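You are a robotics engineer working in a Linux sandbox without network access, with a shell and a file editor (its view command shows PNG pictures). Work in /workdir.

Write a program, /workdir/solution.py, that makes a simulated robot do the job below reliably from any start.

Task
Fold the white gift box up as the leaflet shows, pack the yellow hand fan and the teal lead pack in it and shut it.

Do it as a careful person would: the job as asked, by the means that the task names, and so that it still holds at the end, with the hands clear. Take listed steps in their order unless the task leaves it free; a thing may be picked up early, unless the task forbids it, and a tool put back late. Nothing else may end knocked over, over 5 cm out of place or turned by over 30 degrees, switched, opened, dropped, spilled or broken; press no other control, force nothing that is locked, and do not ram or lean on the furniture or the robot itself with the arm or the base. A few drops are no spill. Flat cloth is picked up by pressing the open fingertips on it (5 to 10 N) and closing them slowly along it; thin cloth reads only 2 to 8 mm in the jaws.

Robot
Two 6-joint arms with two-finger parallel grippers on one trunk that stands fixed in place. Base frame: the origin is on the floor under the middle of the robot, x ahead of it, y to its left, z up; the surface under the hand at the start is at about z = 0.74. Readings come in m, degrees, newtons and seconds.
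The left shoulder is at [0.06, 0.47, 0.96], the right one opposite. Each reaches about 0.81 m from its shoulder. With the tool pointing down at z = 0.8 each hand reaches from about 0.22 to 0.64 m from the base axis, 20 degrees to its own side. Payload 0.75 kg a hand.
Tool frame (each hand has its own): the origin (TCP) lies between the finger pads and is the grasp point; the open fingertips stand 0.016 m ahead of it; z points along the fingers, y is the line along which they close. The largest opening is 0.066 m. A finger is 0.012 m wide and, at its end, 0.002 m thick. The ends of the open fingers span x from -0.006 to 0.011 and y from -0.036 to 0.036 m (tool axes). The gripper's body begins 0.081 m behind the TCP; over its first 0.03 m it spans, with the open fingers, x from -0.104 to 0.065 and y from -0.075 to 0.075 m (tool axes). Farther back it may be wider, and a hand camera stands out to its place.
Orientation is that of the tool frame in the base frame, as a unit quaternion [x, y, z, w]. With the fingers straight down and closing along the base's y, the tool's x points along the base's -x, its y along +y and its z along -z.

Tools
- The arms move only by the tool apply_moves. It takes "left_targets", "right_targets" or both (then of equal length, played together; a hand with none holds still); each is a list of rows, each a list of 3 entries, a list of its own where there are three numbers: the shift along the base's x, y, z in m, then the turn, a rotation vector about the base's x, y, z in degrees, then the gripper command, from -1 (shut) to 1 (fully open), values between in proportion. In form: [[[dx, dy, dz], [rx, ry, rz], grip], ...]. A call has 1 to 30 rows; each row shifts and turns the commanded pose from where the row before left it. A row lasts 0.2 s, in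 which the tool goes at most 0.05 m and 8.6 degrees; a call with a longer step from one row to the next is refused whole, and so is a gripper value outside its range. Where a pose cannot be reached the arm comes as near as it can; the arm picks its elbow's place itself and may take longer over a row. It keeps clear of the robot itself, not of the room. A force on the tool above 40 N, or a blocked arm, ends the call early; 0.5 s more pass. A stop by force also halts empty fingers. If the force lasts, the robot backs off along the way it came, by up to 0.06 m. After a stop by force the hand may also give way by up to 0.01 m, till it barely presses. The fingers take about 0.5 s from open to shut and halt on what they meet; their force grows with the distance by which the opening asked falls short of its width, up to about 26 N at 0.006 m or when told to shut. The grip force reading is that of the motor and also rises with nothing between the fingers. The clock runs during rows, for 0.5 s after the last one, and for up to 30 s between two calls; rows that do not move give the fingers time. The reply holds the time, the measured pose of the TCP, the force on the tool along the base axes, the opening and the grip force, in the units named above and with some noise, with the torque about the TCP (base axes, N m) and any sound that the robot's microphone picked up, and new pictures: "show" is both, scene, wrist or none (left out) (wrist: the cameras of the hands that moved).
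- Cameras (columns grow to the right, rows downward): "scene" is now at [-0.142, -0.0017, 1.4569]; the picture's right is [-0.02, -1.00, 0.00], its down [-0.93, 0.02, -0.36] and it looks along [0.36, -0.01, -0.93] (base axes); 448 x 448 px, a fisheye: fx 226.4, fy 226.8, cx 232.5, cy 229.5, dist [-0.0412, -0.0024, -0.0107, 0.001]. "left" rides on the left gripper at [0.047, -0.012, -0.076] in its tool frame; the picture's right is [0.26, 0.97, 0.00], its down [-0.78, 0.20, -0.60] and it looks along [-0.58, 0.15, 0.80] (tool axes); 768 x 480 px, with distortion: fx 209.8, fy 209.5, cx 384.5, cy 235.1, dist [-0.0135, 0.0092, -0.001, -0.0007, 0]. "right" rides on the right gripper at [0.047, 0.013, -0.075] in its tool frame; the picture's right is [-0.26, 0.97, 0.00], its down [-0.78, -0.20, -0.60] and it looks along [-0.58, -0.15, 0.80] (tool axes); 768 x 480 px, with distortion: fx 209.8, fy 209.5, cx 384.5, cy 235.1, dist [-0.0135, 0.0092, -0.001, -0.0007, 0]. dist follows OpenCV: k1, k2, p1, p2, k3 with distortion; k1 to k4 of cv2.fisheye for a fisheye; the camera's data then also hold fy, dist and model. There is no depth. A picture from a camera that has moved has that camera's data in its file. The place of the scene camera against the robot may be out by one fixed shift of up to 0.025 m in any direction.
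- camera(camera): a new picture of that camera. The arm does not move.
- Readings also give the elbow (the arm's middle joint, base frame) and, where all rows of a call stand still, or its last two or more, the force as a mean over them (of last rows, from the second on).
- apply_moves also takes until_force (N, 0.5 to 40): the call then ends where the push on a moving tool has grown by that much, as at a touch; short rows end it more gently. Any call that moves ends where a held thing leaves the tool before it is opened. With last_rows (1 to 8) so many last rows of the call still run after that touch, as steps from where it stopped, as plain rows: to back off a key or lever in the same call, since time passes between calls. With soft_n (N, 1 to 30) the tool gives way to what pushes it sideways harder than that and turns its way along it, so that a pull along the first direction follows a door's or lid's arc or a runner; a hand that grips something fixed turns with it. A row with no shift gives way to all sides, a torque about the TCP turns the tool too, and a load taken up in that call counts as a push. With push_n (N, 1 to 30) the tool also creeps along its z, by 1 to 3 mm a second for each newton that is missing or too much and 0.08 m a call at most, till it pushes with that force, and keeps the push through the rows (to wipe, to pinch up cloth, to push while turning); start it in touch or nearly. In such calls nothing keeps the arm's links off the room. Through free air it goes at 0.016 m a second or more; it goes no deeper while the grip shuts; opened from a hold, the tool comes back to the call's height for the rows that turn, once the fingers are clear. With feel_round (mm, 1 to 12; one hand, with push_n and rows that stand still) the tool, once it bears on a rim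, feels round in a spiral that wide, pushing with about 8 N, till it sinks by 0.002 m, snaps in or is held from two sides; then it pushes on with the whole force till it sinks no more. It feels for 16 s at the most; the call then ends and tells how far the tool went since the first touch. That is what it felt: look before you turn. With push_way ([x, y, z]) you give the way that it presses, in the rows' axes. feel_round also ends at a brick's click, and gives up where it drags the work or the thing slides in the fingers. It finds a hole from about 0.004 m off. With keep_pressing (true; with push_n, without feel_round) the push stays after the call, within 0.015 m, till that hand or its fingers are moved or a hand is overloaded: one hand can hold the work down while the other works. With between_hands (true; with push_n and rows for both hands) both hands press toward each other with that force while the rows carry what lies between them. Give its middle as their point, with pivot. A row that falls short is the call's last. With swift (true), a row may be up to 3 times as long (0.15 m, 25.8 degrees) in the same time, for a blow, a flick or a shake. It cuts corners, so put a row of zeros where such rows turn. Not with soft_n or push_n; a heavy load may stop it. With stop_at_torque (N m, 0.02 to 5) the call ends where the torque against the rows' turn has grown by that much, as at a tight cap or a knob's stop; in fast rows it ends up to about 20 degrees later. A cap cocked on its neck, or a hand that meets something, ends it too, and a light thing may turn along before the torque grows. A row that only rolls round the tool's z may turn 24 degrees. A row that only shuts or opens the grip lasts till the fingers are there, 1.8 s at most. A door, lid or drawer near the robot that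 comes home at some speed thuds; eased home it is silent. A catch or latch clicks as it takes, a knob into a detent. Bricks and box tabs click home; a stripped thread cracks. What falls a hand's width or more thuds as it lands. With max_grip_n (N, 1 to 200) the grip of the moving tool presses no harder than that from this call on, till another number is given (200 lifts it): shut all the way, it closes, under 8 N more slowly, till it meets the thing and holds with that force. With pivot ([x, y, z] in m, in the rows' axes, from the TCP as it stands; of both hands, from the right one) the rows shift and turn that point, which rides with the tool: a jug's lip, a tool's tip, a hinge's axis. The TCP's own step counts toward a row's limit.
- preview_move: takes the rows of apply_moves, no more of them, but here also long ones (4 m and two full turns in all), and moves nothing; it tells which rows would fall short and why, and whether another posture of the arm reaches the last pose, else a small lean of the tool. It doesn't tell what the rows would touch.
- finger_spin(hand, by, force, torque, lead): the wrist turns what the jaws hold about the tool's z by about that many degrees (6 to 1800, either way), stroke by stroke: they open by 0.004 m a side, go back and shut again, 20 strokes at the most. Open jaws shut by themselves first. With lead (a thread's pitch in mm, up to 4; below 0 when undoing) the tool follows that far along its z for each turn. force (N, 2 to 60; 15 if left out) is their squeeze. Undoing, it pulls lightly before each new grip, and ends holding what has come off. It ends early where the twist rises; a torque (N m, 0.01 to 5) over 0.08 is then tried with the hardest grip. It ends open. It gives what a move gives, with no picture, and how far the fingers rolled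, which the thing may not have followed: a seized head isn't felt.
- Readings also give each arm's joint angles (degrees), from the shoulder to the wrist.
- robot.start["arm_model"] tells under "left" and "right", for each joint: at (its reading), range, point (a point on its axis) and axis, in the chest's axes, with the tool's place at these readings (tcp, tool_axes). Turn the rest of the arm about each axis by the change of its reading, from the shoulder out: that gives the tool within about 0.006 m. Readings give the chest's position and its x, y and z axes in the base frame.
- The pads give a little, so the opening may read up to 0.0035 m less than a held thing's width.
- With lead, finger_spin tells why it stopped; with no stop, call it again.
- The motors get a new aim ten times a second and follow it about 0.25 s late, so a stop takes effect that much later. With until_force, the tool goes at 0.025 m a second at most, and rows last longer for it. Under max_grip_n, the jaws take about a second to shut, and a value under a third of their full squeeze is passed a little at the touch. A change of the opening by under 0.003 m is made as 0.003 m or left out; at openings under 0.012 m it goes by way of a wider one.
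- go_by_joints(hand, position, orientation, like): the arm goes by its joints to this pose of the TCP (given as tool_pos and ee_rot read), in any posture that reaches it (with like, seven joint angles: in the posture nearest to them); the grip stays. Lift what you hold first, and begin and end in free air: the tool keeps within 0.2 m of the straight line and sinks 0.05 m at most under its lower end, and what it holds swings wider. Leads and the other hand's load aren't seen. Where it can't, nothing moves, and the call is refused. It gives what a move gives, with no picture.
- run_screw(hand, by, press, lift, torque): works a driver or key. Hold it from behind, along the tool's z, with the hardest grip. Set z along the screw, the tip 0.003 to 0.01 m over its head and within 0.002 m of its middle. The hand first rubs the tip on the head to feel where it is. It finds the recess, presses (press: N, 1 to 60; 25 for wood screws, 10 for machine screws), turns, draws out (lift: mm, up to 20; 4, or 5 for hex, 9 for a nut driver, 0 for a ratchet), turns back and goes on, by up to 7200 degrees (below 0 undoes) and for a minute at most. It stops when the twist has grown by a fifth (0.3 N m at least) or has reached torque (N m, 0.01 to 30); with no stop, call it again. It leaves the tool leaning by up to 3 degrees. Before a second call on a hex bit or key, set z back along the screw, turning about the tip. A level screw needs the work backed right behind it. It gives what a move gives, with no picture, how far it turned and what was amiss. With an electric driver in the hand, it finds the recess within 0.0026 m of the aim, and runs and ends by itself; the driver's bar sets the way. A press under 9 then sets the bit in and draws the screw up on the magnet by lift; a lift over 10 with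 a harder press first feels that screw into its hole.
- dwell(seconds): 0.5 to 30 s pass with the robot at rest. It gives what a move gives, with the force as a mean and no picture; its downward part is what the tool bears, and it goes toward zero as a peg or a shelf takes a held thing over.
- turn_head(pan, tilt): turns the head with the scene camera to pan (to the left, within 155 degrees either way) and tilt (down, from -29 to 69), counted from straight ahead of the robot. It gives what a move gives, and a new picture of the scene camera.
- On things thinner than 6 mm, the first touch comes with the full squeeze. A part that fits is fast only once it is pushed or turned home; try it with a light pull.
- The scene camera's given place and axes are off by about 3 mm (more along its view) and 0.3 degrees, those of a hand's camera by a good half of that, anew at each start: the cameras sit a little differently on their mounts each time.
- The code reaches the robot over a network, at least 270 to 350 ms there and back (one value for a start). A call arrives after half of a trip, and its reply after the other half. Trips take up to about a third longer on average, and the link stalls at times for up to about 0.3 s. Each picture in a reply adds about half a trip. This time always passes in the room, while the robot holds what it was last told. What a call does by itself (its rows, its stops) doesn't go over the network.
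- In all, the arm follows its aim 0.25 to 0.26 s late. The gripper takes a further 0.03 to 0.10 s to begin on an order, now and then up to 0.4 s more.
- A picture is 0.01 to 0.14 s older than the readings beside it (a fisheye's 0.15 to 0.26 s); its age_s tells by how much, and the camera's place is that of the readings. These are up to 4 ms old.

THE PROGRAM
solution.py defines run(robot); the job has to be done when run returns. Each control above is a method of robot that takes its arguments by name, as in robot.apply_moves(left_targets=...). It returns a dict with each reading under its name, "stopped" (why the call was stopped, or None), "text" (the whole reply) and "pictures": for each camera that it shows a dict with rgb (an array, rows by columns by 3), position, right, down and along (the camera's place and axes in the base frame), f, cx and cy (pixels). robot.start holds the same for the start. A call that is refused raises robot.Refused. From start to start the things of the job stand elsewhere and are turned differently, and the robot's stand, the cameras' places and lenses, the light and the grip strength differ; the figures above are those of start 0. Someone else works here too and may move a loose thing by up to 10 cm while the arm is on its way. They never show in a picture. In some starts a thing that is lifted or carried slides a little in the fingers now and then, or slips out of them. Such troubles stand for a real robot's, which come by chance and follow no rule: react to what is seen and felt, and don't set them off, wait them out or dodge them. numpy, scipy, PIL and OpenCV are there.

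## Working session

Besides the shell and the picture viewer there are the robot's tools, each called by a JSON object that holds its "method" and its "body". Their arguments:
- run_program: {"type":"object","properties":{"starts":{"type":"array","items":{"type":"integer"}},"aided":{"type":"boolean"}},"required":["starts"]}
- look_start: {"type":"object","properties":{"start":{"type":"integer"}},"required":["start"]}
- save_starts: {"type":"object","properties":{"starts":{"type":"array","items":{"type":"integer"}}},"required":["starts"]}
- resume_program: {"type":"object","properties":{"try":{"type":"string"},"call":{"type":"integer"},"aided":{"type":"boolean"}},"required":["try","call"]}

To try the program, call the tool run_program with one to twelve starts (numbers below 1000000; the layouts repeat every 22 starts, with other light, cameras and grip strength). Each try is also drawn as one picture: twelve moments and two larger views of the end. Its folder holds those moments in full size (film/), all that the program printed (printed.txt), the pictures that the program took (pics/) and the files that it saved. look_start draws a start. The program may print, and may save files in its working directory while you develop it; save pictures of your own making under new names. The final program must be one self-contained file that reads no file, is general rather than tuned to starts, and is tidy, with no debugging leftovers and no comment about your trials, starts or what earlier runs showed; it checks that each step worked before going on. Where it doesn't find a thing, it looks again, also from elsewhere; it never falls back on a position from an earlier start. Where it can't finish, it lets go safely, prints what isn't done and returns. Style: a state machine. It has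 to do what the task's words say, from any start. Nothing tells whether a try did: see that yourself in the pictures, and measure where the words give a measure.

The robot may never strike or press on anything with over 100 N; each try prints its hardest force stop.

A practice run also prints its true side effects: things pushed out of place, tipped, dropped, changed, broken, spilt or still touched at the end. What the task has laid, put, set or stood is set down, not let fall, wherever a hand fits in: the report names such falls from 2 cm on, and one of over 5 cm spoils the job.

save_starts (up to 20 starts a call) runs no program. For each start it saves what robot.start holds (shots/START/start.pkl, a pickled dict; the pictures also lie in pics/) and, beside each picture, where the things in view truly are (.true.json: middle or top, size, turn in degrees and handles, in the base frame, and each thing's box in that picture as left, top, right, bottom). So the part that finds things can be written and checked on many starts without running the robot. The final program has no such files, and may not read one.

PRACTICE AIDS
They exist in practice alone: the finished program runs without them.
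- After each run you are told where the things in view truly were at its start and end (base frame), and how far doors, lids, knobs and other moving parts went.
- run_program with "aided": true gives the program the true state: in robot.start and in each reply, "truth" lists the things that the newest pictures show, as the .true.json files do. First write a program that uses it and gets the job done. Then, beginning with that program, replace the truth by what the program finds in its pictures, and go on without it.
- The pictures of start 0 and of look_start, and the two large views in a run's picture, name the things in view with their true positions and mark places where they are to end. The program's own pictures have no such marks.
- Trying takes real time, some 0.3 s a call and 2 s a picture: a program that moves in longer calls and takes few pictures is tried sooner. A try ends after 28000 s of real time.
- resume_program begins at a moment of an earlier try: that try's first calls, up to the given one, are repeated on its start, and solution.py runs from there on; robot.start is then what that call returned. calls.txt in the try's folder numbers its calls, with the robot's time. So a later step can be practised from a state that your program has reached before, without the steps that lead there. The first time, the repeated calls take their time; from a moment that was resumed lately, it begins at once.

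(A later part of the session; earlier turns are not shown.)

{"method": "run_program", "body": {"starts": [92,93,94,95,96,97,98,99,100,101,102,103], "aided": true}}

```text
start 92: the program ran to its end; ended at 770 s after 331 calls; force stops 0; side effects: none; picture: runs/085_start92/film.png
truly, at the start (base frame, m): white gift box middle [0.338, -0.105, 0.741], turned -60.0 degrees; yellow hand fan middle [0.51, 0.328, 0.774], turned 47.0 degrees; white gift box inside top [0.342, -0.103, 0.742], turned -60.0 degrees; teal lead pack middle [0.313, -0.442, 0.751], turned -11.0 degrees; white gift box left back ear middle [0.345, 0.061, 0.741], turned to 0.0 degrees (shut 90.0, open 0.0); white gift box left outer wall middle [0.26, 0.029, 0.741], turned to -0.0 degrees (shut 90.0, open 0.0); white gift box left lid wing middle [0.425, 0.106, 0.741], turned to 0.0 degrees (shut 90.0, open 0.0); white gift box back wall middle [0.417, -0.059, 0.741], turned to -0.0 degrees (shut 90.0, open 0.0); white gift box left wall top middle [0.239, 0.064, 0.741], turned to 0.0 degrees (shut 90.0, open 0.0); white gift box lid middle [0.495, -0.014, 0.741], turned to -0.0 degrees (shut 90.0, open 0.0); white gift box left inner wall middle [0.22, 0.098, 0.741], turned to 0.0 degrees (shut 90.0, open 0.0); white gift box front wall middle [0.26, -0.151, 0.741], turned to -0.0 degrees (shut 90.0, open 0.0); white gift box tuck flap middle [0.569, 0.03, 0.741], turned to -0.0 degrees (shut 90.0, open 0.0); white gift box right front ear middle [0.332, -0.271, 0.741], turned to -0.0 degrees (shut 90.0, open 0.0); white gift box right outer wall middle [0.417, -0.24, 0.741], turned to -0.0 degrees (shut 90.0, open 0.0); white gift box right wall top middle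 [0.437, -0.274, 0.741], turned to 0.0 degrees (shut 90.0, open 0.0)
truly, at the end (base frame, m): white gift box left wall top middle [0.387, 0.121, 0.816], turned to 88.9 degrees (shut 90.0, open 0.0); white gift box right wall top middle [0.38, -0.111, 0.816], turned to 94.0 degrees (shut 90.0, open 0.0); white gift box left lid wing middle [0.388, 0.113, 0.786], turned to 95.0 degrees (shut 90.0, open 0.0); white gift box left outer wall middle [0.388, 0.124, 0.779], turned to 89.7 degrees (shut 90.0, open 0.0); white gift box right lid wing middle [0.381, -0.105, 0.786], turned to 89.2 degrees (shut 90.0, open 0.0); white gift box left inner wall middle [0.387, 0.119, 0.779], turned to 90.6 degrees (shut 90.0, open 0.0); white gift box right outer wall middle [0.38, -0.113, 0.779], turned to 89.7 degrees (shut 90.0, open 0.0); white gift box right inner wall middle [0.38, -0.108, 0.779], turned to 85.8 degrees (shut 90.0, open 0.0); white gift box lid middle [0.384, 0.005, 0.814], turned to 91.3 degrees (shut 90.0, open 0.0); white gift box back wall middle [0.437, 0.004, 0.779], turned to 90.9 degrees (shut 90.0, open 0.0); white gift box front wall middle [0.33, 0.007, 0.778], turned to 89.4 degrees (shut 90.0, open 0.0); white gift box tuck flap middle [0.332, 0.007, 0.777], turned to 88.3 degrees (shut 90.0, open 0.0); gift box leaflet middle [0.767, -0.099, 0.873], turned -91.0 degrees
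truly, parts that move: white gift box left back ear turns from 90 (shut) to 0 (open) degrees: 0 at the start, -74.9 to 151.2 on the way, 89.5 at the end; white gift box left outer wall turns from 90 (shut) to 0 (open) degrees: -0 at the start, -0 to 90.3 on the way, 89.7 at the end; white gift box left lid wing turns from 90 (shut) to 0 (open) degrees: 0 at the start, 0 to 172 on the way, 95 at the end; white gift box back wall turns from 90 (shut) to 0 (open) degrees: -0 at the start, -0 to 165.4 on the way, 90.9 at the end; white gift box left wall top turns from 90 (shut) to 0 (open) degrees: 0 at the start, -3.3 to 98.9 on the way, 88.9 at the end; white gift box lid turns from 90 (shut) to 0 (open) degrees: -0 at the start, -140 to 91.5 on the way, 91.3 at the end; white gift box left inner wall turns from 90 (shut) to 0 (open) degrees: 0 at the start, -0.9 to 109.1 on the way, 90.6 at the end; white gift box front wall turns from 90 (shut) to 0 (open) degrees: -0 at the start, -0 to 163.7 on the way, 89.4 at the end
Done: the box is folded, packed and shut.
n331 real 905 (384, 5, -2.0, 0) lid=91

start 93: the program ran to its end; ended at 820 s after 357 calls; force stops 0; side effects: none; picture: runs/085_start93/film.png
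truly, at the start (base frame, m): white gift box middle [0.341, 0.078, 0.741], turned -114.0 degrees; yellow hand fan middle [0.553, 0.484, 0.774], turned 107.0 degrees; white gift box inside top [0.344, 0.076, 0.742], turned -114.0 degrees; teal lead pack middle [0.51, -0.275, 0.751], turned -106.0 degrees; white gift box right back ear middle [0.366, -0.086, 0.741], turned to 0.0 degrees (shut 90.0, open 0.0); white gift box right outer wall middle [0.278, -0.065, 0.741], turned to -0.0 degrees (shut 90.0, open 0.0); white gift box right wall top middle [0.262, -0.101, 0.741], turned to 0.0 degrees (shut 90.0, open 0.0); white gift box right inner wall middle [0.246, -0.137, 0.741], turned to 0.0 degrees (shut 90.0, open 0.0); white gift box left outer wall middle [0.404, 0.221, 0.741], turned to -0.0 degrees (shut 90.0, open 0.0); white gift box right lid wing middle [0.45, -0.122, 0.741], turned to 0.0 degrees (shut 90.0, open 0.0); white gift box left front ear middle [0.315, 0.242, 0.741], turned to -0.0 degrees (shut 90.0, open 0.0); white gift box left wall top middle [0.42, 0.257, 0.741], turned to 0.0 degrees (shut 90.0, open 0.0); white gift box left back ear middle [0.479, 0.17, 0.741], turned to 0.0 degrees (shut 90.0, open 0.0); white gift box left inner wall middle [0.436, 0.293, 0.741], turned to 0.0 degrees (shut 90.0, open 0.0); white gift box right front ear middle [0.203, -0.014, 0.741], turned to -0.0 degrees (shut 90.0, open 0.0); white gift box back wall middle [0.424, 0.041, 0.741], turned to -0.0 degrees (shut 90.0, open 0.0)
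truly, at the end (base frame, m): white gift box middle [0.372, 0.0, 0.741], turned -92.0 degrees; white gift box left wall top middle [0.375, 0.116, 0.816], turned to 87.5 degrees (shut 90.0, open 0.0); white gift box right wall top middle [0.369, -0.116, 0.816], turned to 93.8 degrees (shut 90.0, open 0.0); white gift box left lid wing middle [0.376, 0.109, 0.786], turned to 92.1 degrees (shut 90.0, open 0.0); white gift box left outer wall middle [0.375, 0.118, 0.779], turned to 89.7 degrees (shut 90.0, open 0.0); white gift box right lid wing middle [0.37, -0.109, 0.786], turned to 92.8 degrees (shut 90.0, open 0.0); white gift box left inner wall middle [0.375, 0.113, 0.779], turned to 91.9 degrees (shut 90.0, open 0.0); white gift box right outer wall middle [0.369, -0.119, 0.779], turned to 89.7 degrees (shut 90.0, open 0.0); white gift box right inner wall middle [0.369, -0.114, 0.779], turned to 86.2 degrees (shut 90.0, open 0.0); white gift box lid middle [0.372, 0.0, 0.814], turned to 91.3 degrees (shut 90.0, open 0.0); white gift box back wall middle [0.425, -0.002, 0.779], turned to 90.9 degrees (shut 90.0, open 0.0); white gift box front wall middle [0.318, 0.001, 0.778], turned to 89.4 degrees (shut 90.0, open 0.0); white gift box tuck flap middle [0.32, 0.001, 0.777], turned to 88.3 degrees (shut 90.0, open 0.0); gift box leaflet middle [0.758, 0.031, 0.873], turned -93.0 degrees
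truly, parts that move: white gift box right back ear turns from 90 (shut) to 0 (open) degrees: 0 at the start, -76.2 to 151.8 on the way, 89.5 at the end; white gift box right outer wall turns from 90 (shut) to 0 (open) degrees: -0 at the start, -0.3 to 90.3 on the way, 89.7 at the end; white gift box right wall top turns from 90 (shut) to 0 (open) degrees: 0 at the start, -3.5 to 98.2 on the way, 93.8 at the end; white gift box right inner wall turns from 90 (shut) to 0 (open) degrees: 0 at the start, -0.3 to 106.1 on the way, 86.2 at the end; white gift box left outer wall turns from 90 (shut) to 0 (open) degrees: -0 at the start, -0.3 to 90.3 on the way, 89.7 at the end; white gift box right lid wing turns from 90 (shut) to 0 (open) degrees: 0 at the start, 0 to 172 on the way, 92.8 at the end; white gift box left front ear turns from 90 (shut) to 0 (open) degrees: -0 at the start, -77.3 to 165.2 on the way, 89.5 at the end; white gift box left wall top turns from 90 (shut) to 0 (open) degrees: 0 at the start, -3.8 to 94.1 on the way, 87.5 at the end
Done: the box is folded, packed and shut.
n357 real 939 (372, 0, -2.0, 0) lid=91

start 94: the program ran to its end; ended at 826 s after 350 calls; force stops 0; side effects: none; picture: runs/085_start94/film.png
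truly, at the start (base frame, m): white gift box middle [0.259, 0.034, 0.741], turned -104.0 degrees; yellow hand fan middle [0.428, 0.422, 0.774], turned 74.0 degrees; white gift box inside top [0.263, 0.033, 0.742], turned -104.0 degrees; teal lead pack middle [0.42, -0.283, 0.751], turned 80.0 degrees; white gift box left wall top middle [0.305, 0.224, 0.741], turned to 0.0 degrees (shut 90.0, open 0.0); white gift box left inner wall middle [0.315, 0.262, 0.741], turned to 0.0 degrees (shut 90.0, open 0.0); white gift box left outer wall middle [0.296, 0.186, 0.741], turned to -0.0 degrees (shut 90.0, open 0.0); white gift box left back ear middle [0.379, 0.149, 0.741], turned to 0.0 degrees (shut 90.0, open 0.0); white gift box left front ear middle [0.205, 0.191, 0.741], turned to -0.0 degrees (shut 90.0, open 0.0); white gift box left lid wing middle [0.467, 0.126, 0.741], turned to 0.0 degrees (shut 90.0, open 0.0); white gift box right back ear middle [0.313, -0.123, 0.741], turned to 0.0 degrees (shut 90.0, open 0.0); white gift box back wall middle [0.348, 0.013, 0.741], turned to -0.0 degrees (shut 90.0, open 0.0); white gift box right outer wall middle [0.222, -0.118, 0.741], turned to -0.0 degrees (shut 90.0, open 0.0); white gift box right wall top middle [0.213, -0.156, 0.741], turned to 0.0 degrees (shut 90.0, open 0.0); white gift box right lid wing middle [0.402, -0.143, 0.741], turned to 0.0 degrees (shut 90.0, open 0.0); white gift box right front ear middle [0.139, -0.081, 0.741], turned to -0.0 degrees (shut 90.0, open 0.0)
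truly, at the end (base frame, m): white gift box middle [0.376, 0.005, 0.741], turned -91.0 degrees; white gift box left wall top middle [0.377, 0.121, 0.816], turned to 87.6 degrees (shut 90.0, open 0.0); white gift box right wall top middle [0.375, -0.111, 0.816], turned to 94.1 degrees (shut 90.0, open 0.0); white gift box left lid wing middle [0.379, 0.113, 0.786], turned to 93.5 degrees (shut 90.0, open 0.0); white gift box left outer wall middle [0.377, 0.124, 0.779], turned to 89.7 degrees (shut 90.0, open 0.0); white gift box right lid wing middle [0.377, -0.104, 0.786], turned to 92.4 degrees (shut 90.0, open 0.0); white gift box left inner wall middle [0.377, 0.119, 0.779], turned to 91.8 degrees (shut 90.0, open 0.0); white gift box right outer wall middle [0.375, -0.113, 0.779], turned to 89.7 degrees (shut 90.0, open 0.0); white gift box right inner wall middle [0.375, -0.108, 0.779], turned to 85.4 degrees (shut 90.0, open 0.0); white gift box lid middle [0.376, 0.005, 0.814], turned to 91.5 degrees (shut 90.0, open 0.0); white gift box back wall middle [0.429, 0.005, 0.779], turned to 90.8 degrees (shut 90.0, open 0.0); white gift box front wall middle [0.322, 0.006, 0.778], turned to 89.4 degrees (shut 90.0, open 0.0); white gift box tuck flap middle [0.325, 0.006, 0.777], turned to 88.2 degrees (shut 90.0, open 0.0); gift box leaflet middle [0.714, 0.03, 0.873], turned -88.0 degrees; manual carton middle [0.7, -0.45, 0.795], turned -88.0 degrees
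truly, parts that move: white gift box left wall top turns from 90 (shut) to 0 (open) degrees: 0 at the start, -3.5 to 93.2 on the way, 87.6 at the end; white gift box left inner wall turns from 90 (shut) to 0 (open) degrees: 0 at the start, -0.3 to 107.9 on the way, 91.8 at the end; white gift box left outer wall turns from 90 (shut) to 0 (open) degrees: -0 at the start, -0.2 to 90.3 on the way, 89.7 at the end; white gift box left back ear turns from 90 (shut) to 0 (open) degrees: 0 at the start, -75.5 to 150.7 on the way, 89.5 at the end; white gift box left front ear turns from 90 (shut) to 0 (open) degrees: -0 at the start, -76.5 to 165 on the way, 89.5 at the end; white gift box left lid wing turns from 90 (shut) to 0 (open) degrees: 0 at the start, 0 to 172 on the way, 93.5 at the end; white gift box right back ear turns from 90 (shut) to 0 (open) degrees: 0 at the start, -75.5 to 153.5 on the way, 89.5 at the end; white gift box back wall turns from 90 (shut) to 0 (open) degrees: -0 at the start, -0 to 165.5 on the way, 90.8 at the end
Done: the box is folded, packed and shut.
n350 real 944 (376, 5, -1.0, 0) lid=92

start 95: the program ran to its end; ended at 779 s after 347 calls; force stops 0; side effects: none; picture: runs/085_start95/film.png
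truly, at the start (base frame, m): white gift box middle [0.337, 0.009, 0.741], turned -99.0 degrees; yellow hand fan middle [0.54, 0.305, 0.774], turned -92.0 degrees; white gift box inside top [0.341, 0.009, 0.742], turned -99.0 degrees; teal lead pack middle [0.391, -0.346, 0.751], turned -88.0 degrees; white gift box left outer wall middle [0.361, 0.164, 0.741], turned to -0.0 degrees (shut 90.0, open 0.0); white gift box right outer wall middle [0.313, -0.145, 0.741], turned to -0.0 degrees (shut 90.0, open 0.0); white gift box left front ear middle [0.27, 0.161, 0.741], turned to -0.0 degrees (shut 90.0, open 0.0); white gift box left wall top middle [0.367, 0.203, 0.741], turned to 0.0 degrees (shut 90.0, open 0.0); white gift box right wall top middle [0.307, -0.184, 0.741], turned to 0.0 degrees (shut 90.0, open 0.0); white gift box right back ear middle [0.404, -0.142, 0.741], turned to 0.0 degrees (shut 90.0, open 0.0); white gift box left inner wall middle [0.373, 0.242, 0.741], turned to 0.0 degrees (shut 90.0, open 0.0); white gift box right inner wall middle [0.301, -0.223, 0.741], turned to 0.0 degrees (shut 90.0, open 0.0); white gift box right front ear middle [0.227, -0.115, 0.741], turned to -0.0 degrees (shut 90.0, open 0.0); white gift box left back ear middle [0.446, 0.134, 0.741], turned to 0.0 degrees (shut 90.0, open 0.0); white gift box front wall middle [0.247, 0.023, 0.741], turned to -0.0 degrees (shut 90.0, open 0.0); white gift box back wall middle [0.427, -0.005, 0.741], turned to -0.0 degrees (shut 90.0, open 0.0)
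truly, at the end (base frame, m): white gift box middle [0.389, 0.002, 0.741], turned -91.0 degrees; white gift box left wall top middle [0.39, 0.118, 0.816], turned to 86.9 degrees (shut 90.0, open 0.0); white gift box right wall top middle [0.388, -0.114, 0.816], turned to 94.3 degrees (shut 90.0, open 0.0); white gift box left lid wing middle [0.392, 0.111, 0.786], turned to 91.9 degrees (shut 90.0, open 0.0); white gift box right lid wing middle [0.389, -0.106, 0.786], turned to 93.6 degrees (shut 90.0, open 0.0); white gift box left outer wall middle [0.39, 0.121, 0.779], turned to 89.7 degrees (shut 90.0, open 0.0); white gift box right outer wall middle [0.388, -0.116, 0.779], turned to 89.7 degrees (shut 90.0, open 0.0); white gift box left inner wall middle [0.39, 0.116, 0.779], turned to 92.5 degrees (shut 90.0, open 0.0); white gift box right inner wall middle [0.388, -0.111, 0.779], turned to 85.2 degrees (shut 90.0, open 0.0); white gift box lid middle [0.389, 0.002, 0.814], turned to 91.5 degrees (shut 90.0, open 0.0); white gift box back wall middle [0.442, 0.002, 0.779], turned to 90.8 degrees (shut 90.0, open 0.0); white gift box front wall middle [0.335, 0.003, 0.778], turned to 89.4 degrees (shut 90.0, open 0.0); white gift box tuck flap middle [0.337, 0.003, 0.777], turned to 88.2 degrees (shut 90.0, open 0.0); gift box leaflet middle [0.76, -0.001, 0.873], turned -86.0 degrees
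truly, parts that move: white gift box left outer wall turns from 90 (shut) to 0 (open) degrees: -0 at the start, -0.3 to 90.3 on the way, 89.7 at the end; white gift box right outer wall turns from 90 (shut) to 0 (open) degrees: -0 at the start, -0 to 90.3 on the way, 89.7 at the end; white gift box left front ear turns from 90 (shut) to 0 (open) degrees: -0 at the start, -77.1 to 164.5 on the way, 89.5 at the end; white gift box left wall top turns from 90 (shut) to 0 (open) degrees: 0 at the start, -3.4 to 93.1 on the way, 86.9 at the end; white gift box right wall top turns from 90 (shut) to 0 (open) degrees: 0 at the start, -1.3 to 95 on the way, 94.3 at the end; white gift box right back ear turns from 90 (shut) to 0 (open) degrees: 0 at the start, -74 to 152.3 on the way, 89.5 at the end; white gift box left inner wall turns from 90 (shut) to 0 (open) degrees: 0 at the start, 0 to 108.3 on the way, 92.5 at the end; white gift box right inner wall turns from 90 (shut) to 0 (open) degrees: 0 at the start, 0 to 97.9 on the way, 85.2 at the end
Done: the box is folded, packed and shut.
n347 real 907 (389, 2, -1.0, 0) lid=92

start 96: the program ran to its end; ended at 784 s after 332 calls; force stops 0; side effects: none; picture: runs/085_start96/film.png
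truly, at the start (base frame, m): white gift box middle [0.296, -0.035, 0.741], turned -106.0 degrees; yellow hand fan middle [0.389, 0.4, 0.774], turned 90.0 degrees; white gift box inside top [0.3, -0.036, 0.742], turned -106.0 degrees; teal lead pack middle [0.542, -0.295, 0.751], turned -152.0 degrees; white gift box left outer wall middle [0.34, 0.115, 0.741], turned to -0.0 degrees (shut 90.0, open 0.0); white gift box left wall top middle [0.351, 0.153, 0.741], turned to 0.0 degrees (shut 90.0, open 0.0); white gift box left inner wall middle [0.362, 0.19, 0.741], turned to 0.0 degrees (shut 90.0, open 0.0); white gift box left front ear middle [0.249, 0.124, 0.741], turned to -0.0 degrees (shut 90.0, open 0.0); white gift box left back ear middle [0.421, 0.074, 0.741], turned to 0.0 degrees (shut 90.0, open 0.0); white gift box right back ear middle [0.343, -0.194, 0.741], turned to 0.0 degrees (shut 90.0, open 0.0); white gift box right outer wall middle [0.253, -0.185, 0.741], turned to -0.0 degrees (shut 90.0, open 0.0); white gift box right wall top middle [0.242, -0.223, 0.741], turned to 0.0 degrees (shut 90.0, open 0.0); white gift box right inner wall middle [0.231, -0.261, 0.741], turned to 0.0 degrees (shut 90.0, open 0.0); white gift box back wall middle [0.384, -0.061, 0.741], turned to -0.0 degrees (shut 90.0, open 0.0); white gift box right lid wing middle [0.432, -0.218, 0.741], turned to 0.0 degrees (shut 90.0, open 0.0); white gift box front wall middle [0.209, -0.01, 0.741], turned to -0.0 degrees (shut 90.0, open 0.0)
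truly, at the end (base frame, m): white gift box left wall top middle [0.379, 0.119, 0.816], turned to 86.8 degrees (shut 90.0, open 0.0); white gift box right wall top middle [0.374, -0.113, 0.816], turned to 92.8 degrees (shut 90.0, open 0.0); white gift box left lid wing middle [0.38, 0.111, 0.786], turned to 94.3 degrees (shut 90.0, open 0.0); white gift box left outer wall middle [0.379, 0.122, 0.779], turned to 89.7 degrees (shut 90.0, open 0.0); white gift box left inner wall middle [0.379, 0.117, 0.779], turned to 92.6 degrees (shut 90.0, open 0.0); white gift box right lid wing middle [0.375, -0.106, 0.786], turned to 91.9 degrees (shut 90.0, open 0.0); white gift box right outer wall middle [0.374, -0.115, 0.779], turned to 89.7 degrees (shut 90.0, open 0.0); white gift box right inner wall middle [0.374, -0.11, 0.779], turned to 86.7 degrees (shut 90.0, open 0.0); white gift box lid middle [0.377, 0.003, 0.814], turned to 91.5 degrees (shut 90.0, open 0.0); white gift box back wall middle [0.429, 0.002, 0.779], turned to 90.8 degrees (shut 90.0, open 0.0); white gift box front wall middle [0.323, 0.004, 0.778], turned to 89.4 degrees (shut 90.0, open 0.0); white gift box tuck flap middle [0.325, 0.004, 0.777], turned to 88.2 degrees (shut 90.0, open 0.0); gift box leaflet middle [0.757, 0.024, 0.873], turned -91.0 degrees
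truly, parts that move: white gift box left outer wall turns from 90 (shut) to 0 (open) degrees: -0 at the start, -0.3 to 90.3 on the way, 89.7 at the end; white gift box left wall top turns from 90 (shut) to 0 (open) degrees: 0 at the start, -3.4 to 91.7 on the way, 86.8 at the end; white gift box left inner wall turns from 90 (shut) to 0 (open) degrees: 0 at the start, 0 to 108.9 on the way, 92.6 at the end; white gift box left front ear turns from 90 (shut) to 0 (open) degrees: -0 at the start, -75.3 to 163.3 on the way, 89.5 at the end; white gift box left back ear turns from 90 (shut) to 0 (open) degrees: 0 at the start, -78.6 to 152.2 on the way, 89.5 at the end; white gift box right back ear turns from 90 (shut) to 0 (open) degrees: 0 at the start, -78.6 to 151.7 on the way, 89.5 at the end; white gift box right outer wall turns from 90 (shut) to 0 (open) degrees: -0 at the start, -0 to 90.3 on the way, 89.7 at the end; white gift box right wall top turns from 90 (shut) to 0 (open) degrees: 0 at the start, -2.3 to 93.4 on the way, 92.8 at the end
Done: the box is folded, packed and shut.
n332 real 909 (376, 3, -1.0, 0) lid=92

start 97: the program ran to its end; ended at 788 s after 345 calls; force stops 1, the hardest at 40 N; side effects: none; picture: runs/085_start97/film.png
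truly, at the start (base frame, m): white gift box middle [0.299, -0.058, 0.741], turned -105.0 degrees; yellow hand fan middle [0.451, 0.248, 0.774], turned -67.0 degrees; white gift box inside top [0.303, -0.059, 0.742], turned -105.0 degrees; teal lead pack middle [0.295, -0.485, 0.751], turned -116.0 degrees; white gift box left outer wall middle [0.339, 0.093, 0.741], turned to -0.0 degrees (shut 90.0, open 0.0); white gift box left wall top middle [0.349, 0.132, 0.741], turned to 0.0 degrees (shut 90.0, open 0.0); white gift box left back ear middle [0.421, 0.055, 0.741], turned to 0.0 degrees (shut 90.0, open 0.0); white gift box left inner wall middle [0.359, 0.17, 0.741], turned to 0.0 degrees (shut 90.0, open 0.0); white gift box left front ear middle [0.248, 0.1, 0.741], turned to -0.0 degrees (shut 90.0, open 0.0); white gift box back wall middle [0.388, -0.081, 0.741], turned to -0.0 degrees (shut 90.0, open 0.0); white gift box right back ear middle [0.35, -0.215, 0.741], turned to 0.0 degrees (shut 90.0, open 0.0); white gift box right lid wing middle [0.439, -0.237, 0.741], turned to 0.0 degrees (shut 90.0, open 0.0); white gift box left lid wing middle [0.509, 0.03, 0.741], turned to 0.0 degrees (shut 90.0, open 0.0); white gift box front wall middle [0.212, -0.035, 0.741], turned to -0.0 degrees (shut 90.0, open 0.0); white gift box right inner wall middle [0.24, -0.285, 0.741], turned to 0.0 degrees (shut 90.0, open 0.0); white gift box right wall top middle [0.25, -0.247, 0.741], turned to 0.0 degrees (shut 90.0, open 0.0)
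truly, at the end (base frame, m): white gift box middle [0.387, -0.004, 0.741], turned -91.0 degrees; white gift box left wall top middle [0.39, 0.113, 0.816], turned to 88.5 degrees (shut 90.0, open 0.0); white gift box right wall top middle [0.384, -0.12, 0.816], turned to 94.8 degrees (shut 90.0, open 0.0); white gift box left lid wing middle [0.391, 0.106, 0.786], turned to 91.0 degrees (shut 90.0, open 0.0); white gift box left outer wall middle [0.39, 0.115, 0.779], turned to 89.7 degrees (shut 90.0, open 0.0); white gift box right lid wing middle [0.386, -0.111, 0.786], turned to 94.9 degrees (shut 90.0, open 0.0); white gift box left inner wall middle [0.39, 0.11, 0.779], turned to 90.9 degrees (shut 90.0, open 0.0); white gift box right outer wall middle [0.384, -0.122, 0.779], turned to 89.7 degrees (shut 90.0, open 0.0); white gift box right inner wall middle [0.385, -0.117, 0.779], turned to 84.9 degrees (shut 90.0, open 0.0); white gift box lid middle [0.387, -0.004, 0.814], turned to 91.5 degrees (shut 90.0, open 0.0); white gift box back wall middle [0.44, -0.005, 0.779], turned to 90.8 degrees (shut 90.0, open 0.0); white gift box front wall middle [0.333, -0.002, 0.778], turned to 89.4 degrees (shut 90.0, open 0.0); white gift box tuck flap middle [0.335, -0.002, 0.777], turned to 88.2 degrees (shut 90.0, open 0.0); gift box leaflet middle [0.717, -0.17, 0.873], turned -90.0 degrees
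truly, parts that move: white gift box left outer wall turns from 90 (shut) to 0 (open) degrees: -0 at the start, -0.5 to 90.3 on the way, 89.7 at the end; white gift box left wall top turns from 90 (shut) to 0 (open) degrees: 0 at the start, -3.3 to 95.9 on the way, 88.5 at the end; white gift box left back ear turns from 90 (shut) to 0 (open) degrees: 0 at the start, -74.3 to 151.4 on the way, 89.5 at the end; white gift box left inner wall turns from 90 (shut) to 0 (open) degrees: 0 at the start, 0 to 106.9 on the way, 90.9 at the end; white gift box left front ear turns from 90 (shut) to 0 (open) degrees: -0 at the start, -74.4 to 164.2 on the way, 89.5 at the end; white gift box back wall turns from 90 (shut) to 0 (open) degrees: -0 at the start, -0 to 165.2 on the way, 90.8 at the end; white gift box right back ear turns from 90 (shut) to 0 (open) degrees: 0 at the start, -74.3 to 154.4 on the way, 89.5 at the end; white gift box right lid wing turns from 90 (shut) to 0 (open) degrees: 0 at the start, 0 to 172 on the way, 94.9 at the end
Done: the box is folded, packed and shut.
n345 real 862 (387, -4, -1.0, 0) lid=92

start 98: the program ran to its end; ended at 774 s after 336 calls; force stops 0; side effects: none; picture: runs/085_start98/film.png
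truly, at the start (base frame, m): white gift box middle [0.323, 0.002, 0.741], turned -120.0 degrees; yellow hand fan middle [0.339, 0.397, 0.774], turned 154.0 degrees; white gift box inside top [0.327, 0.0, 0.742], turned -120.0 degrees; teal lead pack middle [0.363, -0.354, 0.751], turned -33.0 degrees; white gift box left wall top middle [0.422, 0.171, 0.741], turned to 0.0 degrees (shut 90.0, open 0.0); white gift box left outer wall middle [0.402, 0.137, 0.741], turned to -0.0 degrees (shut 90.0, open 0.0); white gift box left front ear middle [0.317, 0.168, 0.741], turned to -0.0 degrees (shut 90.0, open 0.0); white gift box left inner wall middle [0.442, 0.205, 0.741], turned to 0.0 degrees (shut 90.0, open 0.0); white gift box left back ear middle [0.471, 0.077, 0.741], turned to 0.0 degrees (shut 90.0, open 0.0); white gift box right back ear middle [0.329, -0.164, 0.741], turned to 0.0 degrees (shut 90.0, open 0.0); white gift box back wall middle [0.402, -0.044, 0.741], turned to -0.0 degrees (shut 90.0, open 0.0); white gift box right outer wall middle [0.244, -0.133, 0.741], turned to -0.0 degrees (shut 90.0, open 0.0); white gift box right lid wing middle [0.409, -0.209, 0.741], turned to 0.0 degrees (shut 90.0, open 0.0); white gift box right wall top middle [0.224, -0.167, 0.741], turned to 0.0 degrees (shut 90.0, open 0.0); white gift box front wall middle [0.245, 0.048, 0.741], turned to -0.0 degrees (shut 90.0, open 0.0); white gift box lid middle [0.479, -0.089, 0.741], turned to -0.0 degrees (shut 90.0, open 0.0)
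truly, at the end (base frame, m): white gift box middle [0.387, 0.0, 0.741], turned -91.0 degrees; white gift box right wall top middle [0.384, -0.117, 0.816], turned to 94.1 degrees (shut 90.0, open 0.0); white gift box left wall top middle [0.389, 0.116, 0.816], turned to 88.2 degrees (shut 90.0, open 0.0); white gift box left lid wing middle [0.391, 0.109, 0.786], turned to 91.3 degrees (shut 90.0, open 0.0); white gift box right lid wing middle [0.385, -0.108, 0.786], turned to 95.0 degrees (shut 90.0, open 0.0); white gift box right outer wall middle [0.384, -0.119, 0.779], turned to 89.7 degrees (shut 90.0, open 0.0); white gift box left outer wall middle [0.39, 0.118, 0.779], turned to 89.7 degrees (shut 90.0, open 0.0); white gift box right inner wall middle [0.384, -0.114, 0.779], turned to 85.6 degrees (shut 90.0, open 0.0); white gift box left inner wall middle [0.389, 0.113, 0.779], turned to 91.2 degrees (shut 90.0, open 0.0); white gift box lid middle [0.387, 0.0, 0.814], turned to 91.5 degrees (shut 90.0, open 0.0); white gift box back wall middle [0.44, -0.002, 0.779], turned to 90.8 degrees (shut 90.0, open 0.0); white gift box front wall middle [0.333, 0.001, 0.778], turned to 89.4 degrees (shut 90.0, open 0.0); white gift box tuck flap middle [0.335, 0.001, 0.777], turned to 88.2 degrees (shut 90.0, open 0.0); gift box leaflet middle [0.765, 0.024, 0.873], turned -90.0 degrees
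truly, parts that move: white gift box left wall top turns from 90 (shut) to 0 (open) degrees: 0 at the start, -3.5 to 93.1 on the way, 88.2 at the end; white gift box left outer wall turns from 90 (shut) to 0 (open) degrees: -0 at the start, -0.4 to 90.3 on the way, 89.7 at the end; white gift box left front ear turns from 90 (shut) to 0 (open) degrees: -0 at the start, -75.9 to 165.2 on the way, 89.5 at the end; white gift box left inner wall turns from 90 (shut) to 0 (open) degrees: 0 at the start, 0 to 106.1 on the way, 91.2 at the end; white gift box left back ear turns from 90 (shut) to 0 (open) degrees: 0 at the start, -74.5 to 152.8 on the way, 89.5 at the end; white gift box right back ear turns from 90 (shut) to 0 (open) degrees: 0 at the start, -74.5 to 151.1 on the way, 89.5 at the end; white gift box back wall turns from 90 (shut) to 0 (open) degrees: -0 at the start, -0 to 165.1 on the way, 90.8 at the end; white gift box right outer wall turns from 90 (shut) to 0 (open) degrees: -0 at the start, -0 to 90.3 on the way, 89.7 at the end
Done: the box is folded, packed and shut.
n336 real 907 (387, 0, -1.0, 0) lid=92

start 99: the program ran to its end; ended at 895 s after 399 calls; force stops 2, the hardest at 40 N; side effects: none; picture: runs/085_start99/film.png
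truly, at the start (base frame, m): white gift box middle [0.291, 0.08, 0.741], turned -77.0 degrees; yellow hand fan middle [0.433, 0.377, 0.774], turned 113.0 degrees; white gift box inside top [0.295, 0.081, 0.742], turned -77.0 degrees; teal lead pack middle [0.486, -0.211, 0.751], turned 34.0 degrees; white gift box left back ear middle [0.346, 0.236, 0.741], turned to 0.0 degrees (shut 90.0, open 0.0); white gift box left lid wing middle [0.435, 0.256, 0.741], turned to 0.0 degrees (shut 90.0, open 0.0); white gift box left outer wall middle [0.255, 0.232, 0.741], turned to -0.0 degrees (shut 90.0, open 0.0); white gift box back wall middle [0.38, 0.101, 0.741], turned to -0.0 degrees (shut 90.0, open 0.0); white gift box left wall top middle [0.246, 0.27, 0.741], turned to 0.0 degrees (shut 90.0, open 0.0); white gift box right outer wall middle [0.327, -0.072, 0.741], turned to -0.0 degrees (shut 90.0, open 0.0); white gift box right front ear middle [0.236, -0.077, 0.741], turned to -0.0 degrees (shut 90.0, open 0.0); white gift box lid middle [0.467, 0.121, 0.741], turned to -0.0 degrees (shut 90.0, open 0.0); white gift box right wall top middle [0.336, -0.111, 0.741], turned to 0.0 degrees (shut 90.0, open 0.0); white gift box left inner wall middle [0.237, 0.309, 0.741], turned to 0.0 degrees (shut 90.0, open 0.0); white gift box right back ear middle [0.41, -0.036, 0.741], turned to 0.0 degrees (shut 90.0, open 0.0); white gift box front wall middle [0.203, 0.059, 0.741], turned to -0.0 degrees (shut 90.0, open 0.0)
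truly, at the end (base frame, m): white gift box middle [0.406, -0.004, 0.741], turned -93.0 degrees; white gift box right wall top middle [0.4, -0.12, 0.816], turned to 94.4 degrees (shut 90.0, open 0.0); white gift box left wall top middle [0.411, 0.112, 0.816], turned to 86.6 degrees (shut 90.0, open 0.0); white gift box right lid wing middle [0.402, -0.111, 0.786], turned to 94.8 degrees (shut 90.0, open 0.0); white gift box right outer wall middle [0.4, -0.122, 0.779], turned to 89.7 degrees (shut 90.0, open 0.0); white gift box right inner wall middle [0.4, -0.117, 0.779], turned to 85.0 degrees (shut 90.0, open 0.0); white gift box left lid wing middle [0.412, 0.105, 0.786], turned to 91.8 degrees (shut 90.0, open 0.0); white gift box left outer wall middle [0.411, 0.115, 0.779], turned to 89.7 degrees (shut 90.0, open 0.0); white gift box left inner wall middle [0.411, 0.11, 0.779], turned to 92.8 degrees (shut 90.0, open 0.0); white gift box lid middle [0.406, -0.004, 0.814], turned to 91.5 degrees (shut 90.0, open 0.0); white gift box back wall middle [0.458, -0.006, 0.779], turned to 90.8 degrees (shut 90.0, open 0.0); white gift box front wall middle [0.352, -0.001, 0.778], turned to 89.4 degrees (shut 90.0, open 0.0); white gift box tuck flap middle [0.354, -0.001, 0.777], turned to 88.2 degrees (shut 90.0, open 0.0); gift box leaflet middle [0.712, 0.063, 0.873], turned -92.0 degrees; manual carton middle [0.7, -0.45, 0.795], turned -88.0 degrees
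truly, parts that move: white gift box left back ear turns from 90 (shut) to 0 (open) degrees: 0 at the start, -76.8 to 152.7 on the way, 89.5 at the end; white gift box left lid wing turns from 90 (shut) to 0 (open) degrees: 0 at the start, 0 to 172 on the way, 91.8 at the end; white gift box left outer wall turns from 90 (shut) to 0 (open) degrees: -0 at the start, -0.1 to 90.3 on the way, 89.7 at the end; white gift box back wall turns from 90 (shut) to 0 (open) degrees: -0 at the start, -0 to 165.9 on the way, 90.8 at the end; white gift box left wall top turns from 90 (shut) to 0 (open) degrees: 0 at the start, -3.9 to 92.7 on the way, 86.6 at the end; white gift box right outer wall turns from 90 (shut) to 0 (open) degrees: -0 at the start, -0.4 to 90.3 on the way, 89.7 at the end; white gift box right front ear turns from 90 (shut) to 0 (open) degrees: -0 at the start, -75.3 to 165.8 on the way, 89.5 at the end; white gift box lid turns from 90 (shut) to 0 (open) degrees: -0 at the start, -140 to 91.5 on the way, 91.5 at the end
Trouble in "press the lid shut": the lid has sprung open.
Done: the box is folded, packed and shut.
n399 real 1001 (406, -4, -3.0, 0) lid=92

start 100: the program ran to its end; ended at 939 s after 426 calls; force stops 2, the hardest at 40 N; side effects: none; picture: runs/085_start100/film.png
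truly, at the start (base frame, m): white gift box middle [0.318, 0.058, 0.741], turned -96.0 degrees; yellow hand fan middle [0.437, 0.383, 0.774], turned 13.0 degrees; white gift box inside top [0.322, 0.058, 0.742], turned -96.0 degrees; teal lead pack middle [0.57, -0.195, 0.751], turned 61.0 degrees; white gift box left back ear middle [0.42, 0.188, 0.741], turned to 0.0 degrees (shut 90.0, open 0.0); white gift box left outer wall middle [0.333, 0.213, 0.741], turned to -0.0 degrees (shut 90.0, open 0.0); white gift box left wall top middle [0.337, 0.253, 0.741], turned to 0.0 degrees (shut 90.0, open 0.0); white gift box left inner wall middle [0.341, 0.292, 0.741], turned to 0.0 degrees (shut 90.0, open 0.0); white gift box left lid wing middle [0.511, 0.178, 0.741], turned to 0.0 degrees (shut 90.0, open 0.0); white gift box left front ear middle [0.243, 0.206, 0.741], turned to -0.0 degrees (shut 90.0, open 0.0); white gift box back wall middle [0.408, 0.049, 0.741], turned to -0.0 degrees (shut 90.0, open 0.0); white gift box lid middle [0.498, 0.04, 0.741], turned to -0.0 degrees (shut 90.0, open 0.0); white gift box front wall middle [0.228, 0.067, 0.741], turned to -0.0 degrees (shut 90.0, open 0.0); white gift box tuck flap middle [0.584, 0.032, 0.741], turned to -0.0 degrees (shut 90.0, open 0.0); white gift box right back ear middle [0.393, -0.09, 0.741], turned to 0.0 degrees (shut 90.0, open 0.0); gift box leaflet middle [0.757, 0.068, 0.873], turned -89.0 degrees
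truly, at the end (base frame, m): white gift box middle [0.387, -0.008, 0.741], turned -91.0 degrees; yellow hand fan middle [0.388, -0.008, 0.786], turned 87.0 degrees; white gift box inside top [0.391, -0.008, 0.742], turned -91.0 degrees; white gift box right lid wing middle [0.382, -0.115, 0.838], turned to 94.9 degrees (shut 90.0, open 0.0); white gift box left lid wing middle [0.385, 0.101, 0.838], turned to 92.5 degrees (shut 90.0, open 0.0); white gift box right wall top middle [0.385, -0.124, 0.816], turned to 95.4 degrees (shut 90.0, open 0.0); white gift box left wall top middle [0.388, 0.108, 0.816], turned to 89.0 degrees (shut 90.0, open 0.0); white gift box right outer wall middle [0.385, -0.126, 0.779], turned to 89.7 degrees (shut 90.0, open 0.0); white gift box right inner wall middle [0.385, -0.121, 0.779], turned to 84.0 degrees (shut 90.0, open 0.0); white gift box left outer wall middle [0.388, 0.111, 0.779], turned to 89.7 degrees (shut 90.0, open 0.0); white gift box left inner wall middle [0.388, 0.105, 0.779], turned to 90.4 degrees (shut 90.0, open 0.0); white gift box tuck flap middle [0.337, -0.007, 0.894], turned to 53.6 degrees (shut 90.0, open 0.0); white gift box lid middle [0.405, -0.008, 0.856], turned to 39.2 degrees (shut 90.0, open 0.0); white gift box back wall middle [0.439, -0.009, 0.779], turned to 91.0 degrees (shut 90.0, open 0.0); white gift box front wall middle [0.334, -0.007, 0.778], turned to 90.9 degrees (shut 90.0, open 0.0); gift box leaflet middle [0.757, 0.068, 0.873], turned -89.0 degrees
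truly, parts that move: white gift box left back ear turns from 90 (shut) to 0 (open) degrees: 0 at the start, -72 to 153.9 on the way, 89.5 at the end; white gift box left outer wall turns from 90 (shut) to 0 (open) degrees: -0 at the start, -0.1 to 90.3 on the way, 89.7 at the end; white gift box left wall top turns from 90 (shut) to 0 (open) degrees: 0 at the start, -3.3 to 97.3 on the way, 89 at the end; white gift box left inner wall turns from 90 (shut) to 0 (open) degrees: 0 at the start, -0.7 to 106.7 on the way, 90.4 at the end; white gift box left lid wing turns from 90 (shut) to 0 (open) degrees: 0 at the start, 0 to 172 on the way, 92.5 at the end; white gift box left front ear turns from 90 (shut) to 0 (open) degrees: -0 at the start, -76.4 to 161.2 on the way, 89.5 at the end; white gift box back wall turns from 90 (shut) to 0 (open) degrees: -0 at the start, -0 to 164.5 on the way, 91 at the end; white gift box lid turns from 90 (shut) to 0 (open) degrees: -0 at the start, -140 to 87.9 on the way, 39.2 at the end
Trouble in "press the lid shut": the lid has sprung open.
Trouble in "press the lid shut": the lid has sprung open.
Trouble in "press the lid shut": the lid has sprung open.
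Trouble in "press the lid shut": the lid has sprung open.
Not done: press the lid shut.
n426 real 996 (387, -8, -1.0, 0) lid=39

start 101: the program ran to its end; ended at 843 s after 376 calls; force stops 1, the hardest at 40 N; side effects: none; picture: runs/085_start101/film.png
truly, at the start (base frame, m): white gift box middle [0.332, -0.047, 0.741], turned -90.0 degrees; yellow hand fan middle [0.507, 0.245, 0.774], turned -12.0 degrees; white gift box inside top [0.336, -0.047, 0.742], turned -90.0 degrees; teal lead pack middle [0.48, -0.331, 0.751], turned 77.0 degrees; white gift box left outer wall middle [0.332, 0.109, 0.741], turned to -0.0 degrees (shut 90.0, open 0.0); white gift box left back ear middle [0.421, 0.093, 0.741], turned to 0.0 degrees (shut 90.0, open 0.0); white gift box left wall top middle [0.332, 0.149, 0.741], turned to 0.0 degrees (shut 90.0, open 0.0); white gift box left front ear middle [0.242, 0.093, 0.741], turned to -0.0 degrees (shut 90.0, open 0.0); white gift box left inner wall middle [0.332, 0.188, 0.741], turned to 0.0 degrees (shut 90.0, open 0.0); white gift box back wall middle [0.423, -0.047, 0.741], turned to -0.0 degrees (shut 90.0, open 0.0); white gift box right wall top middle [0.332, -0.243, 0.741], turned to 0.0 degrees (shut 90.0, open 0.0); white gift box right outer wall middle [0.332, -0.203, 0.741], turned to -0.0 degrees (shut 90.0, open 0.0); white gift box right inner wall middle [0.332, -0.282, 0.741], turned to 0.0 degrees (shut 90.0, open 0.0); white gift box front wall middle [0.241, -0.047, 0.741], turned to -0.0 degrees (shut 90.0, open 0.0); white gift box right back ear middle [0.421, -0.187, 0.741], turned to 0.0 degrees (shut 90.0, open 0.0); white gift box left lid wing middle [0.513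, 0.091, 0.741], turned to 0.0 degrees (shut 90.0, open 0.0)
truly, at the end (base frame, m): white gift box middle [0.377, 0.003, 0.741], turned -90.0 degrees; white gift box right wall top middle [0.377, -0.114, 0.816], turned to 93.8 degrees (shut 90.0, open 0.0); white gift box left wall top middle [0.377, 0.119, 0.816], turned to 88.9 degrees (shut 90.0, open 0.0); white gift box right lid wing middle [0.378, -0.104, 0.786], turned to 96.3 degrees (shut 90.0, open 0.0); white gift box right outer wall middle [0.377, -0.116, 0.779], turned to 89.7 degrees (shut 90.0, open 0.0); white gift box left lid wing middle [0.378, 0.112, 0.786], turned to 91.1 degrees (shut 90.0, open 0.0); white gift box left outer wall middle [0.377, 0.121, 0.779], turned to 89.7 degrees (shut 90.0, open 0.0); white gift box right inner wall middle [0.377, -0.111, 0.779], turned to 85.8 degrees (shut 90.0, open 0.0); white gift box left inner wall middle [0.377, 0.116, 0.779], turned to 90.5 degrees (shut 90.0, open 0.0); white gift box lid middle [0.377, 0.003, 0.814], turned to 91.4 degrees (shut 90.0, open 0.0); white gift box back wall middle [0.43, 0.003, 0.779], turned to 90.9 degrees (shut 90.0, open 0.0); white gift box front wall middle [0.323, 0.003, 0.778], turned to 89.4 degrees (shut 90.0, open 0.0); white gift box tuck flap middle [0.325, 0.003, 0.777], turned to 88.3 degrees (shut 90.0, open 0.0); gift box leaflet middle [0.762, -0.01, 0.873], turned -90.0 degrees
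truly, parts that move: white gift box left outer wall turns from 90 (shut) to 0 (open) degrees: -0 at the start, -0.2 to 90.3 on the way, 89.7 at the end; white gift box left back ear turns from 90 (shut) to 0 (open) degrees: 0 at the start, -73.1 to 149.8 on the way, 89.5 at the end; white gift box left wall top turns from 90 (shut) to 0 (open) degrees: 0 at the start, -1.8 to 96 on the way, 88.9 at the end; white gift box left front ear turns from 90 (shut) to 0 (open) degrees: -0 at the start, -74.9 to 167.6 on the way, 89.5 at the end; white gift box left inner wall turns from 90 (shut) to 0 (open) degrees: 0 at the start, -0.3 to 106.9 on the way, 90.5 at the end; white gift box back wall turns from 90 (shut) to 0 (open) degrees: -0 at the start, -0 to 164.9 on the way, 90.9 at the end; white gift box right wall top turns from 90 (shut) to 0 (open) degrees: 0 at the start, -0.8 to 94.5 on the way, 93.8 at the end; white gift box right outer wall turns from 90 (shut) to 0 (open) degrees: -0 at the start, -0.3 to 90.3 on the way, 89.7 at the end
Done: the box is folded, packed and shut.
n376 real 915 (377, 3, 0.0, 0) lid=91

start 102: the program ran to its end; ended at 833 s after 384 calls; force stops 0; side effects: none; picture: runs/085_start102/film.png
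truly, at the start (base frame, m): white gift box middle [0.254, 0.021, 0.741], turned -85.0 degrees; yellow hand fan middle [0.25, 0.371, 0.774], turned 147.0 degrees; white gift box inside top [0.258, 0.022, 0.742], turned -85.0 degrees; teal lead pack middle [0.374, -0.389, 0.751], turned -11.0 degrees; white gift box right back ear middle [0.355, -0.11, 0.741], turned to 0.0 degrees (shut 90.0, open 0.0); white gift box right outer wall middle [0.268, -0.134, 0.741], turned to -0.0 degrees (shut 90.0, open 0.0); white gift box right wall top middle [0.271, -0.174, 0.741], turned to 0.0 degrees (shut 90.0, open 0.0); white gift box right inner wall middle [0.275, -0.213, 0.741], turned to 0.0 degrees (shut 90.0, open 0.0); white gift box right lid wing middle [0.446, -0.1, 0.741], turned to 0.0 degrees (shut 90.0, open 0.0); white gift box right front ear middle [0.177, -0.125, 0.741], turned to -0.0 degrees (shut 90.0, open 0.0); white gift box back wall middle [0.345, 0.029, 0.741], turned to -0.0 degrees (shut 90.0, open 0.0); white gift box left outer wall middle [0.24, 0.177, 0.741], turned to -0.0 degrees (shut 90.0, open 0.0); white gift box left back ear middle [0.331, 0.168, 0.741], turned to 0.0 degrees (shut 90.0, open 0.0); white gift box lid middle [0.434, 0.037, 0.741], turned to -0.0 degrees (shut 90.0, open 0.0); white gift box left wall top middle [0.237, 0.217, 0.741], turned to 0.0 degrees (shut 90.0, open 0.0); white gift box left front ear middle [0.153, 0.153, 0.741], turned to -0.0 degrees (shut 90.0, open 0.0)
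truly, at the end (base frame, m): white gift box middle [0.413, -0.004, 0.741], turned -92.0 degrees; white gift box right wall top middle [0.409, -0.12, 0.816], turned to 95.0 degrees (shut 90.0, open 0.0); white gift box left wall top middle [0.416, 0.112, 0.816], turned to 88.7 degrees (shut 90.0, open 0.0); white gift box right lid wing middle [0.411, -0.111, 0.786], turned to 95.2 degrees (shut 90.0, open 0.0); white gift box right outer wall middle [0.409, -0.122, 0.779], turned to 89.7 degrees (shut 90.0, open 0.0); white gift box left lid wing middle [0.417, 0.105, 0.786], turned to 91.6 degrees (shut 90.0, open 0.0); white gift box right inner wall middle [0.41, -0.117, 0.779], turned to 84.4 degrees (shut 90.0, open 0.0); white gift box left outer wall middle [0.416, 0.114, 0.779], turned to 89.7 degrees (shut 90.0, open 0.0); white gift box left inner wall middle [0.416, 0.109, 0.779], turned to 90.7 degrees (shut 90.0, open 0.0); white gift box lid middle [0.413, -0.004, 0.814], turned to 91.5 degrees (shut 90.0, open 0.0); white gift box back wall middle [0.466, -0.006, 0.779], turned to 90.8 degrees (shut 90.0, open 0.0); white gift box front wall middle [0.359, -0.002, 0.778], turned to 89.4 degrees (shut 90.0, open 0.0); white gift box tuck flap middle [0.361, -0.003, 0.777], turned to 88.2 degrees (shut 90.0, open 0.0); gift box leaflet middle [0.713, -0.028, 0.873], turned -93.0 degrees; manual carton middle [0.7, -0.5, 0.795], turned -88.0 degrees
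truly, parts that move: white gift box right back ear turns from 90 (shut) to 0 (open) degrees: 0 at the start, -73 to 156 on the way, 89.5 at the end; white gift box right outer wall turns from 90 (shut) to 0 (open) degrees: -0 at the start, -0.3 to 90.3 on the way, 89.7 at the end; white gift box right wall top turns from 90 (shut) to 0 (open) degrees: 0 at the start, -2.1 to 98.7 on the way, 95 at the end; white gift box right inner wall turns from 90 (shut) to 0 (open) degrees: 0 at the start, -0.4 to 98.1 on the way, 84.4 at the end; white gift box right lid wing turns from 90 (shut) to 0 (open) degrees: 0 at the start, 0 to 172 on the way, 95.2 at the end; white gift box right front ear turns from 90 (shut) to 0 (open) degrees: -0 at the start, -73.5 to 164.1 on the way, 89.5 at the end; white gift box back wall turns from 90 (shut) to 0 (open) degrees: -0 at the start, -0 to 164.8 on the way, 90.8 at the end; white gift box left outer wall turns from 90 (shut) to 0 (open) degrees: -0 at the start, -0.3 to 90.3 on the way, 89.7 at the end
Trouble in "press the lid shut": the lid has sprung open.
Done: the box is folded, packed and shut.
n384 real 923 (413, -4, -2.0, 0) lid=92

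start 103: the program ran to its end; ended at 749 s after 322 calls; force stops 1, the hardest at 40 N; side effects: none; picture: runs/085_start103/film.png
truly, at the start (base frame, m): white gift box middle [0.297, -0.046, 0.741], turned -88.0 degrees; yellow hand fan middle [0.504, 0.304, 0.774], turned -79.0 degrees; white gift box inside top [0.301, -0.046, 0.742], turned -88.0 degrees; teal lead pack middle [0.413, -0.484, 0.751], turned 146.0 degrees; white gift box right back ear middle [0.391, -0.183, 0.741], turned to 0.0 degrees (shut 90.0, open 0.0); white gift box right outer wall middle [0.302, -0.202, 0.741], turned to -0.0 degrees (shut 90.0, open 0.0); white gift box right wall top middle [0.304, -0.242, 0.741], turned to 0.0 degrees (shut 90.0, open 0.0); white gift box right inner wall middle [0.305, -0.281, 0.741], turned to 0.0 degrees (shut 90.0, open 0.0); white gift box left outer wall middle [0.292, 0.11, 0.741], turned to -0.0 degrees (shut 90.0, open 0.0); white gift box left front ear middle [0.203, 0.091, 0.741], turned to -0.0 degrees (shut 90.0, open 0.0); white gift box front wall middle [0.207, -0.049, 0.741], turned to -0.0 degrees (shut 90.0, open 0.0); white gift box left wall top middle [0.291, 0.15, 0.741], turned to 0.0 degrees (shut 90.0, open 0.0); white gift box left back ear middle [0.382, 0.097, 0.741], turned to 0.0 degrees (shut 90.0, open 0.0); white gift box right lid wing middle [0.483, -0.178, 0.741], turned to 0.0 degrees (shut 90.0, open 0.0); white gift box right front ear middle [0.213, -0.189, 0.741], turned to -0.0 degrees (shut 90.0, open 0.0); white gift box back wall middle [0.388, -0.043, 0.741], turned to -0.0 degrees (shut 90.0, open 0.0)
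truly, at the end (base frame, m): white gift box left wall top middle [0.375, 0.116, 0.816], turned to 86.7 degrees (shut 90.0, open 0.0); white gift box right wall top middle [0.372, -0.116, 0.816], turned to 94.0 degrees (shut 90.0, open 0.0); white gift box left lid wing middle [0.376, 0.109, 0.786], turned to 91.2 degrees (shut 90.0, open 0.0); white gift box left outer wall middle [0.375, 0.118, 0.779], turned to 89.7 degrees (shut 90.0, open 0.0); white gift box left inner wall middle [0.375, 0.113, 0.779], turned to 92.7 degrees (shut 90.0, open 0.0); white gift box right lid wing middle [0.374, -0.107, 0.786], turned to 95.5 degrees (shut 90.0, open 0.0); white gift box right outer wall middle [0.372, -0.119, 0.779], turned to 89.7 degrees (shut 90.0, open 0.0); white gift box right inner wall middle [0.372, -0.114, 0.779], turned to 85.6 degrees (shut 90.0, open 0.0); white gift box lid middle [0.374, 0.0, 0.814], turned to 91.5 degrees (shut 90.0, open 0.0); white gift box back wall middle [0.427, -0.001, 0.779], turned to 90.8 degrees (shut 90.0, open 0.0); white gift box front wall middle [0.32, 0.001, 0.778], turned to 89.4 degrees (shut 90.0, open 0.0); white gift box tuck flap middle [0.322, 0.0, 0.777], turned to 88.2 degrees (shut 90.0, open 0.0); gift box leaflet middle [0.767, -0.139, 0.873], turned -91.0 degrees
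truly, parts that move: white gift box right back ear turns from 90 (shut) to 0 (open) degrees: 0 at the start, -73.7 to 151.9 on the way, 89.5 at the end; white gift box right outer wall turns from 90 (shut) to 0 (open) degrees: -0 at the start, -0.1 to 90.3 on the way, 89.7 at the end; white gift box right wall top turns from 90 (shut) to 0 (open) degrees: 0 at the start, -3.6 to 94.7 on the way, 94 at the end; white gift box right inner wall turns from 90 (shut) to 0 (open) degrees: 0 at the start, -0.2 to 105.5 on the way, 85.6 at the end; white gift box left outer wall turns from 90 (shut) to 0 (open) degrees: -0 at the start, -0.4 to 90.3 on the way, 89.7 at the end; white gift box left front ear turns from 90 (shut) to 0 (open) degrees: -0 at the start, -74.9 to 164.9 on the way, 89.5 at the end; white gift box front wall turns from 90 (shut) to 0 (open) degrees: -0 at the start, -0 to 163.5 on the way, 89.4 at the end; white gift box left wall top turns from 90 (shut) to 0 (open) degrees: 0 at the start, -3.5 to 90.1 on the way, 86.7 at the end
Done: the box is folded, packed and shut.
n322 real 880 (374, 0, -1.0, 0) lid=92
```

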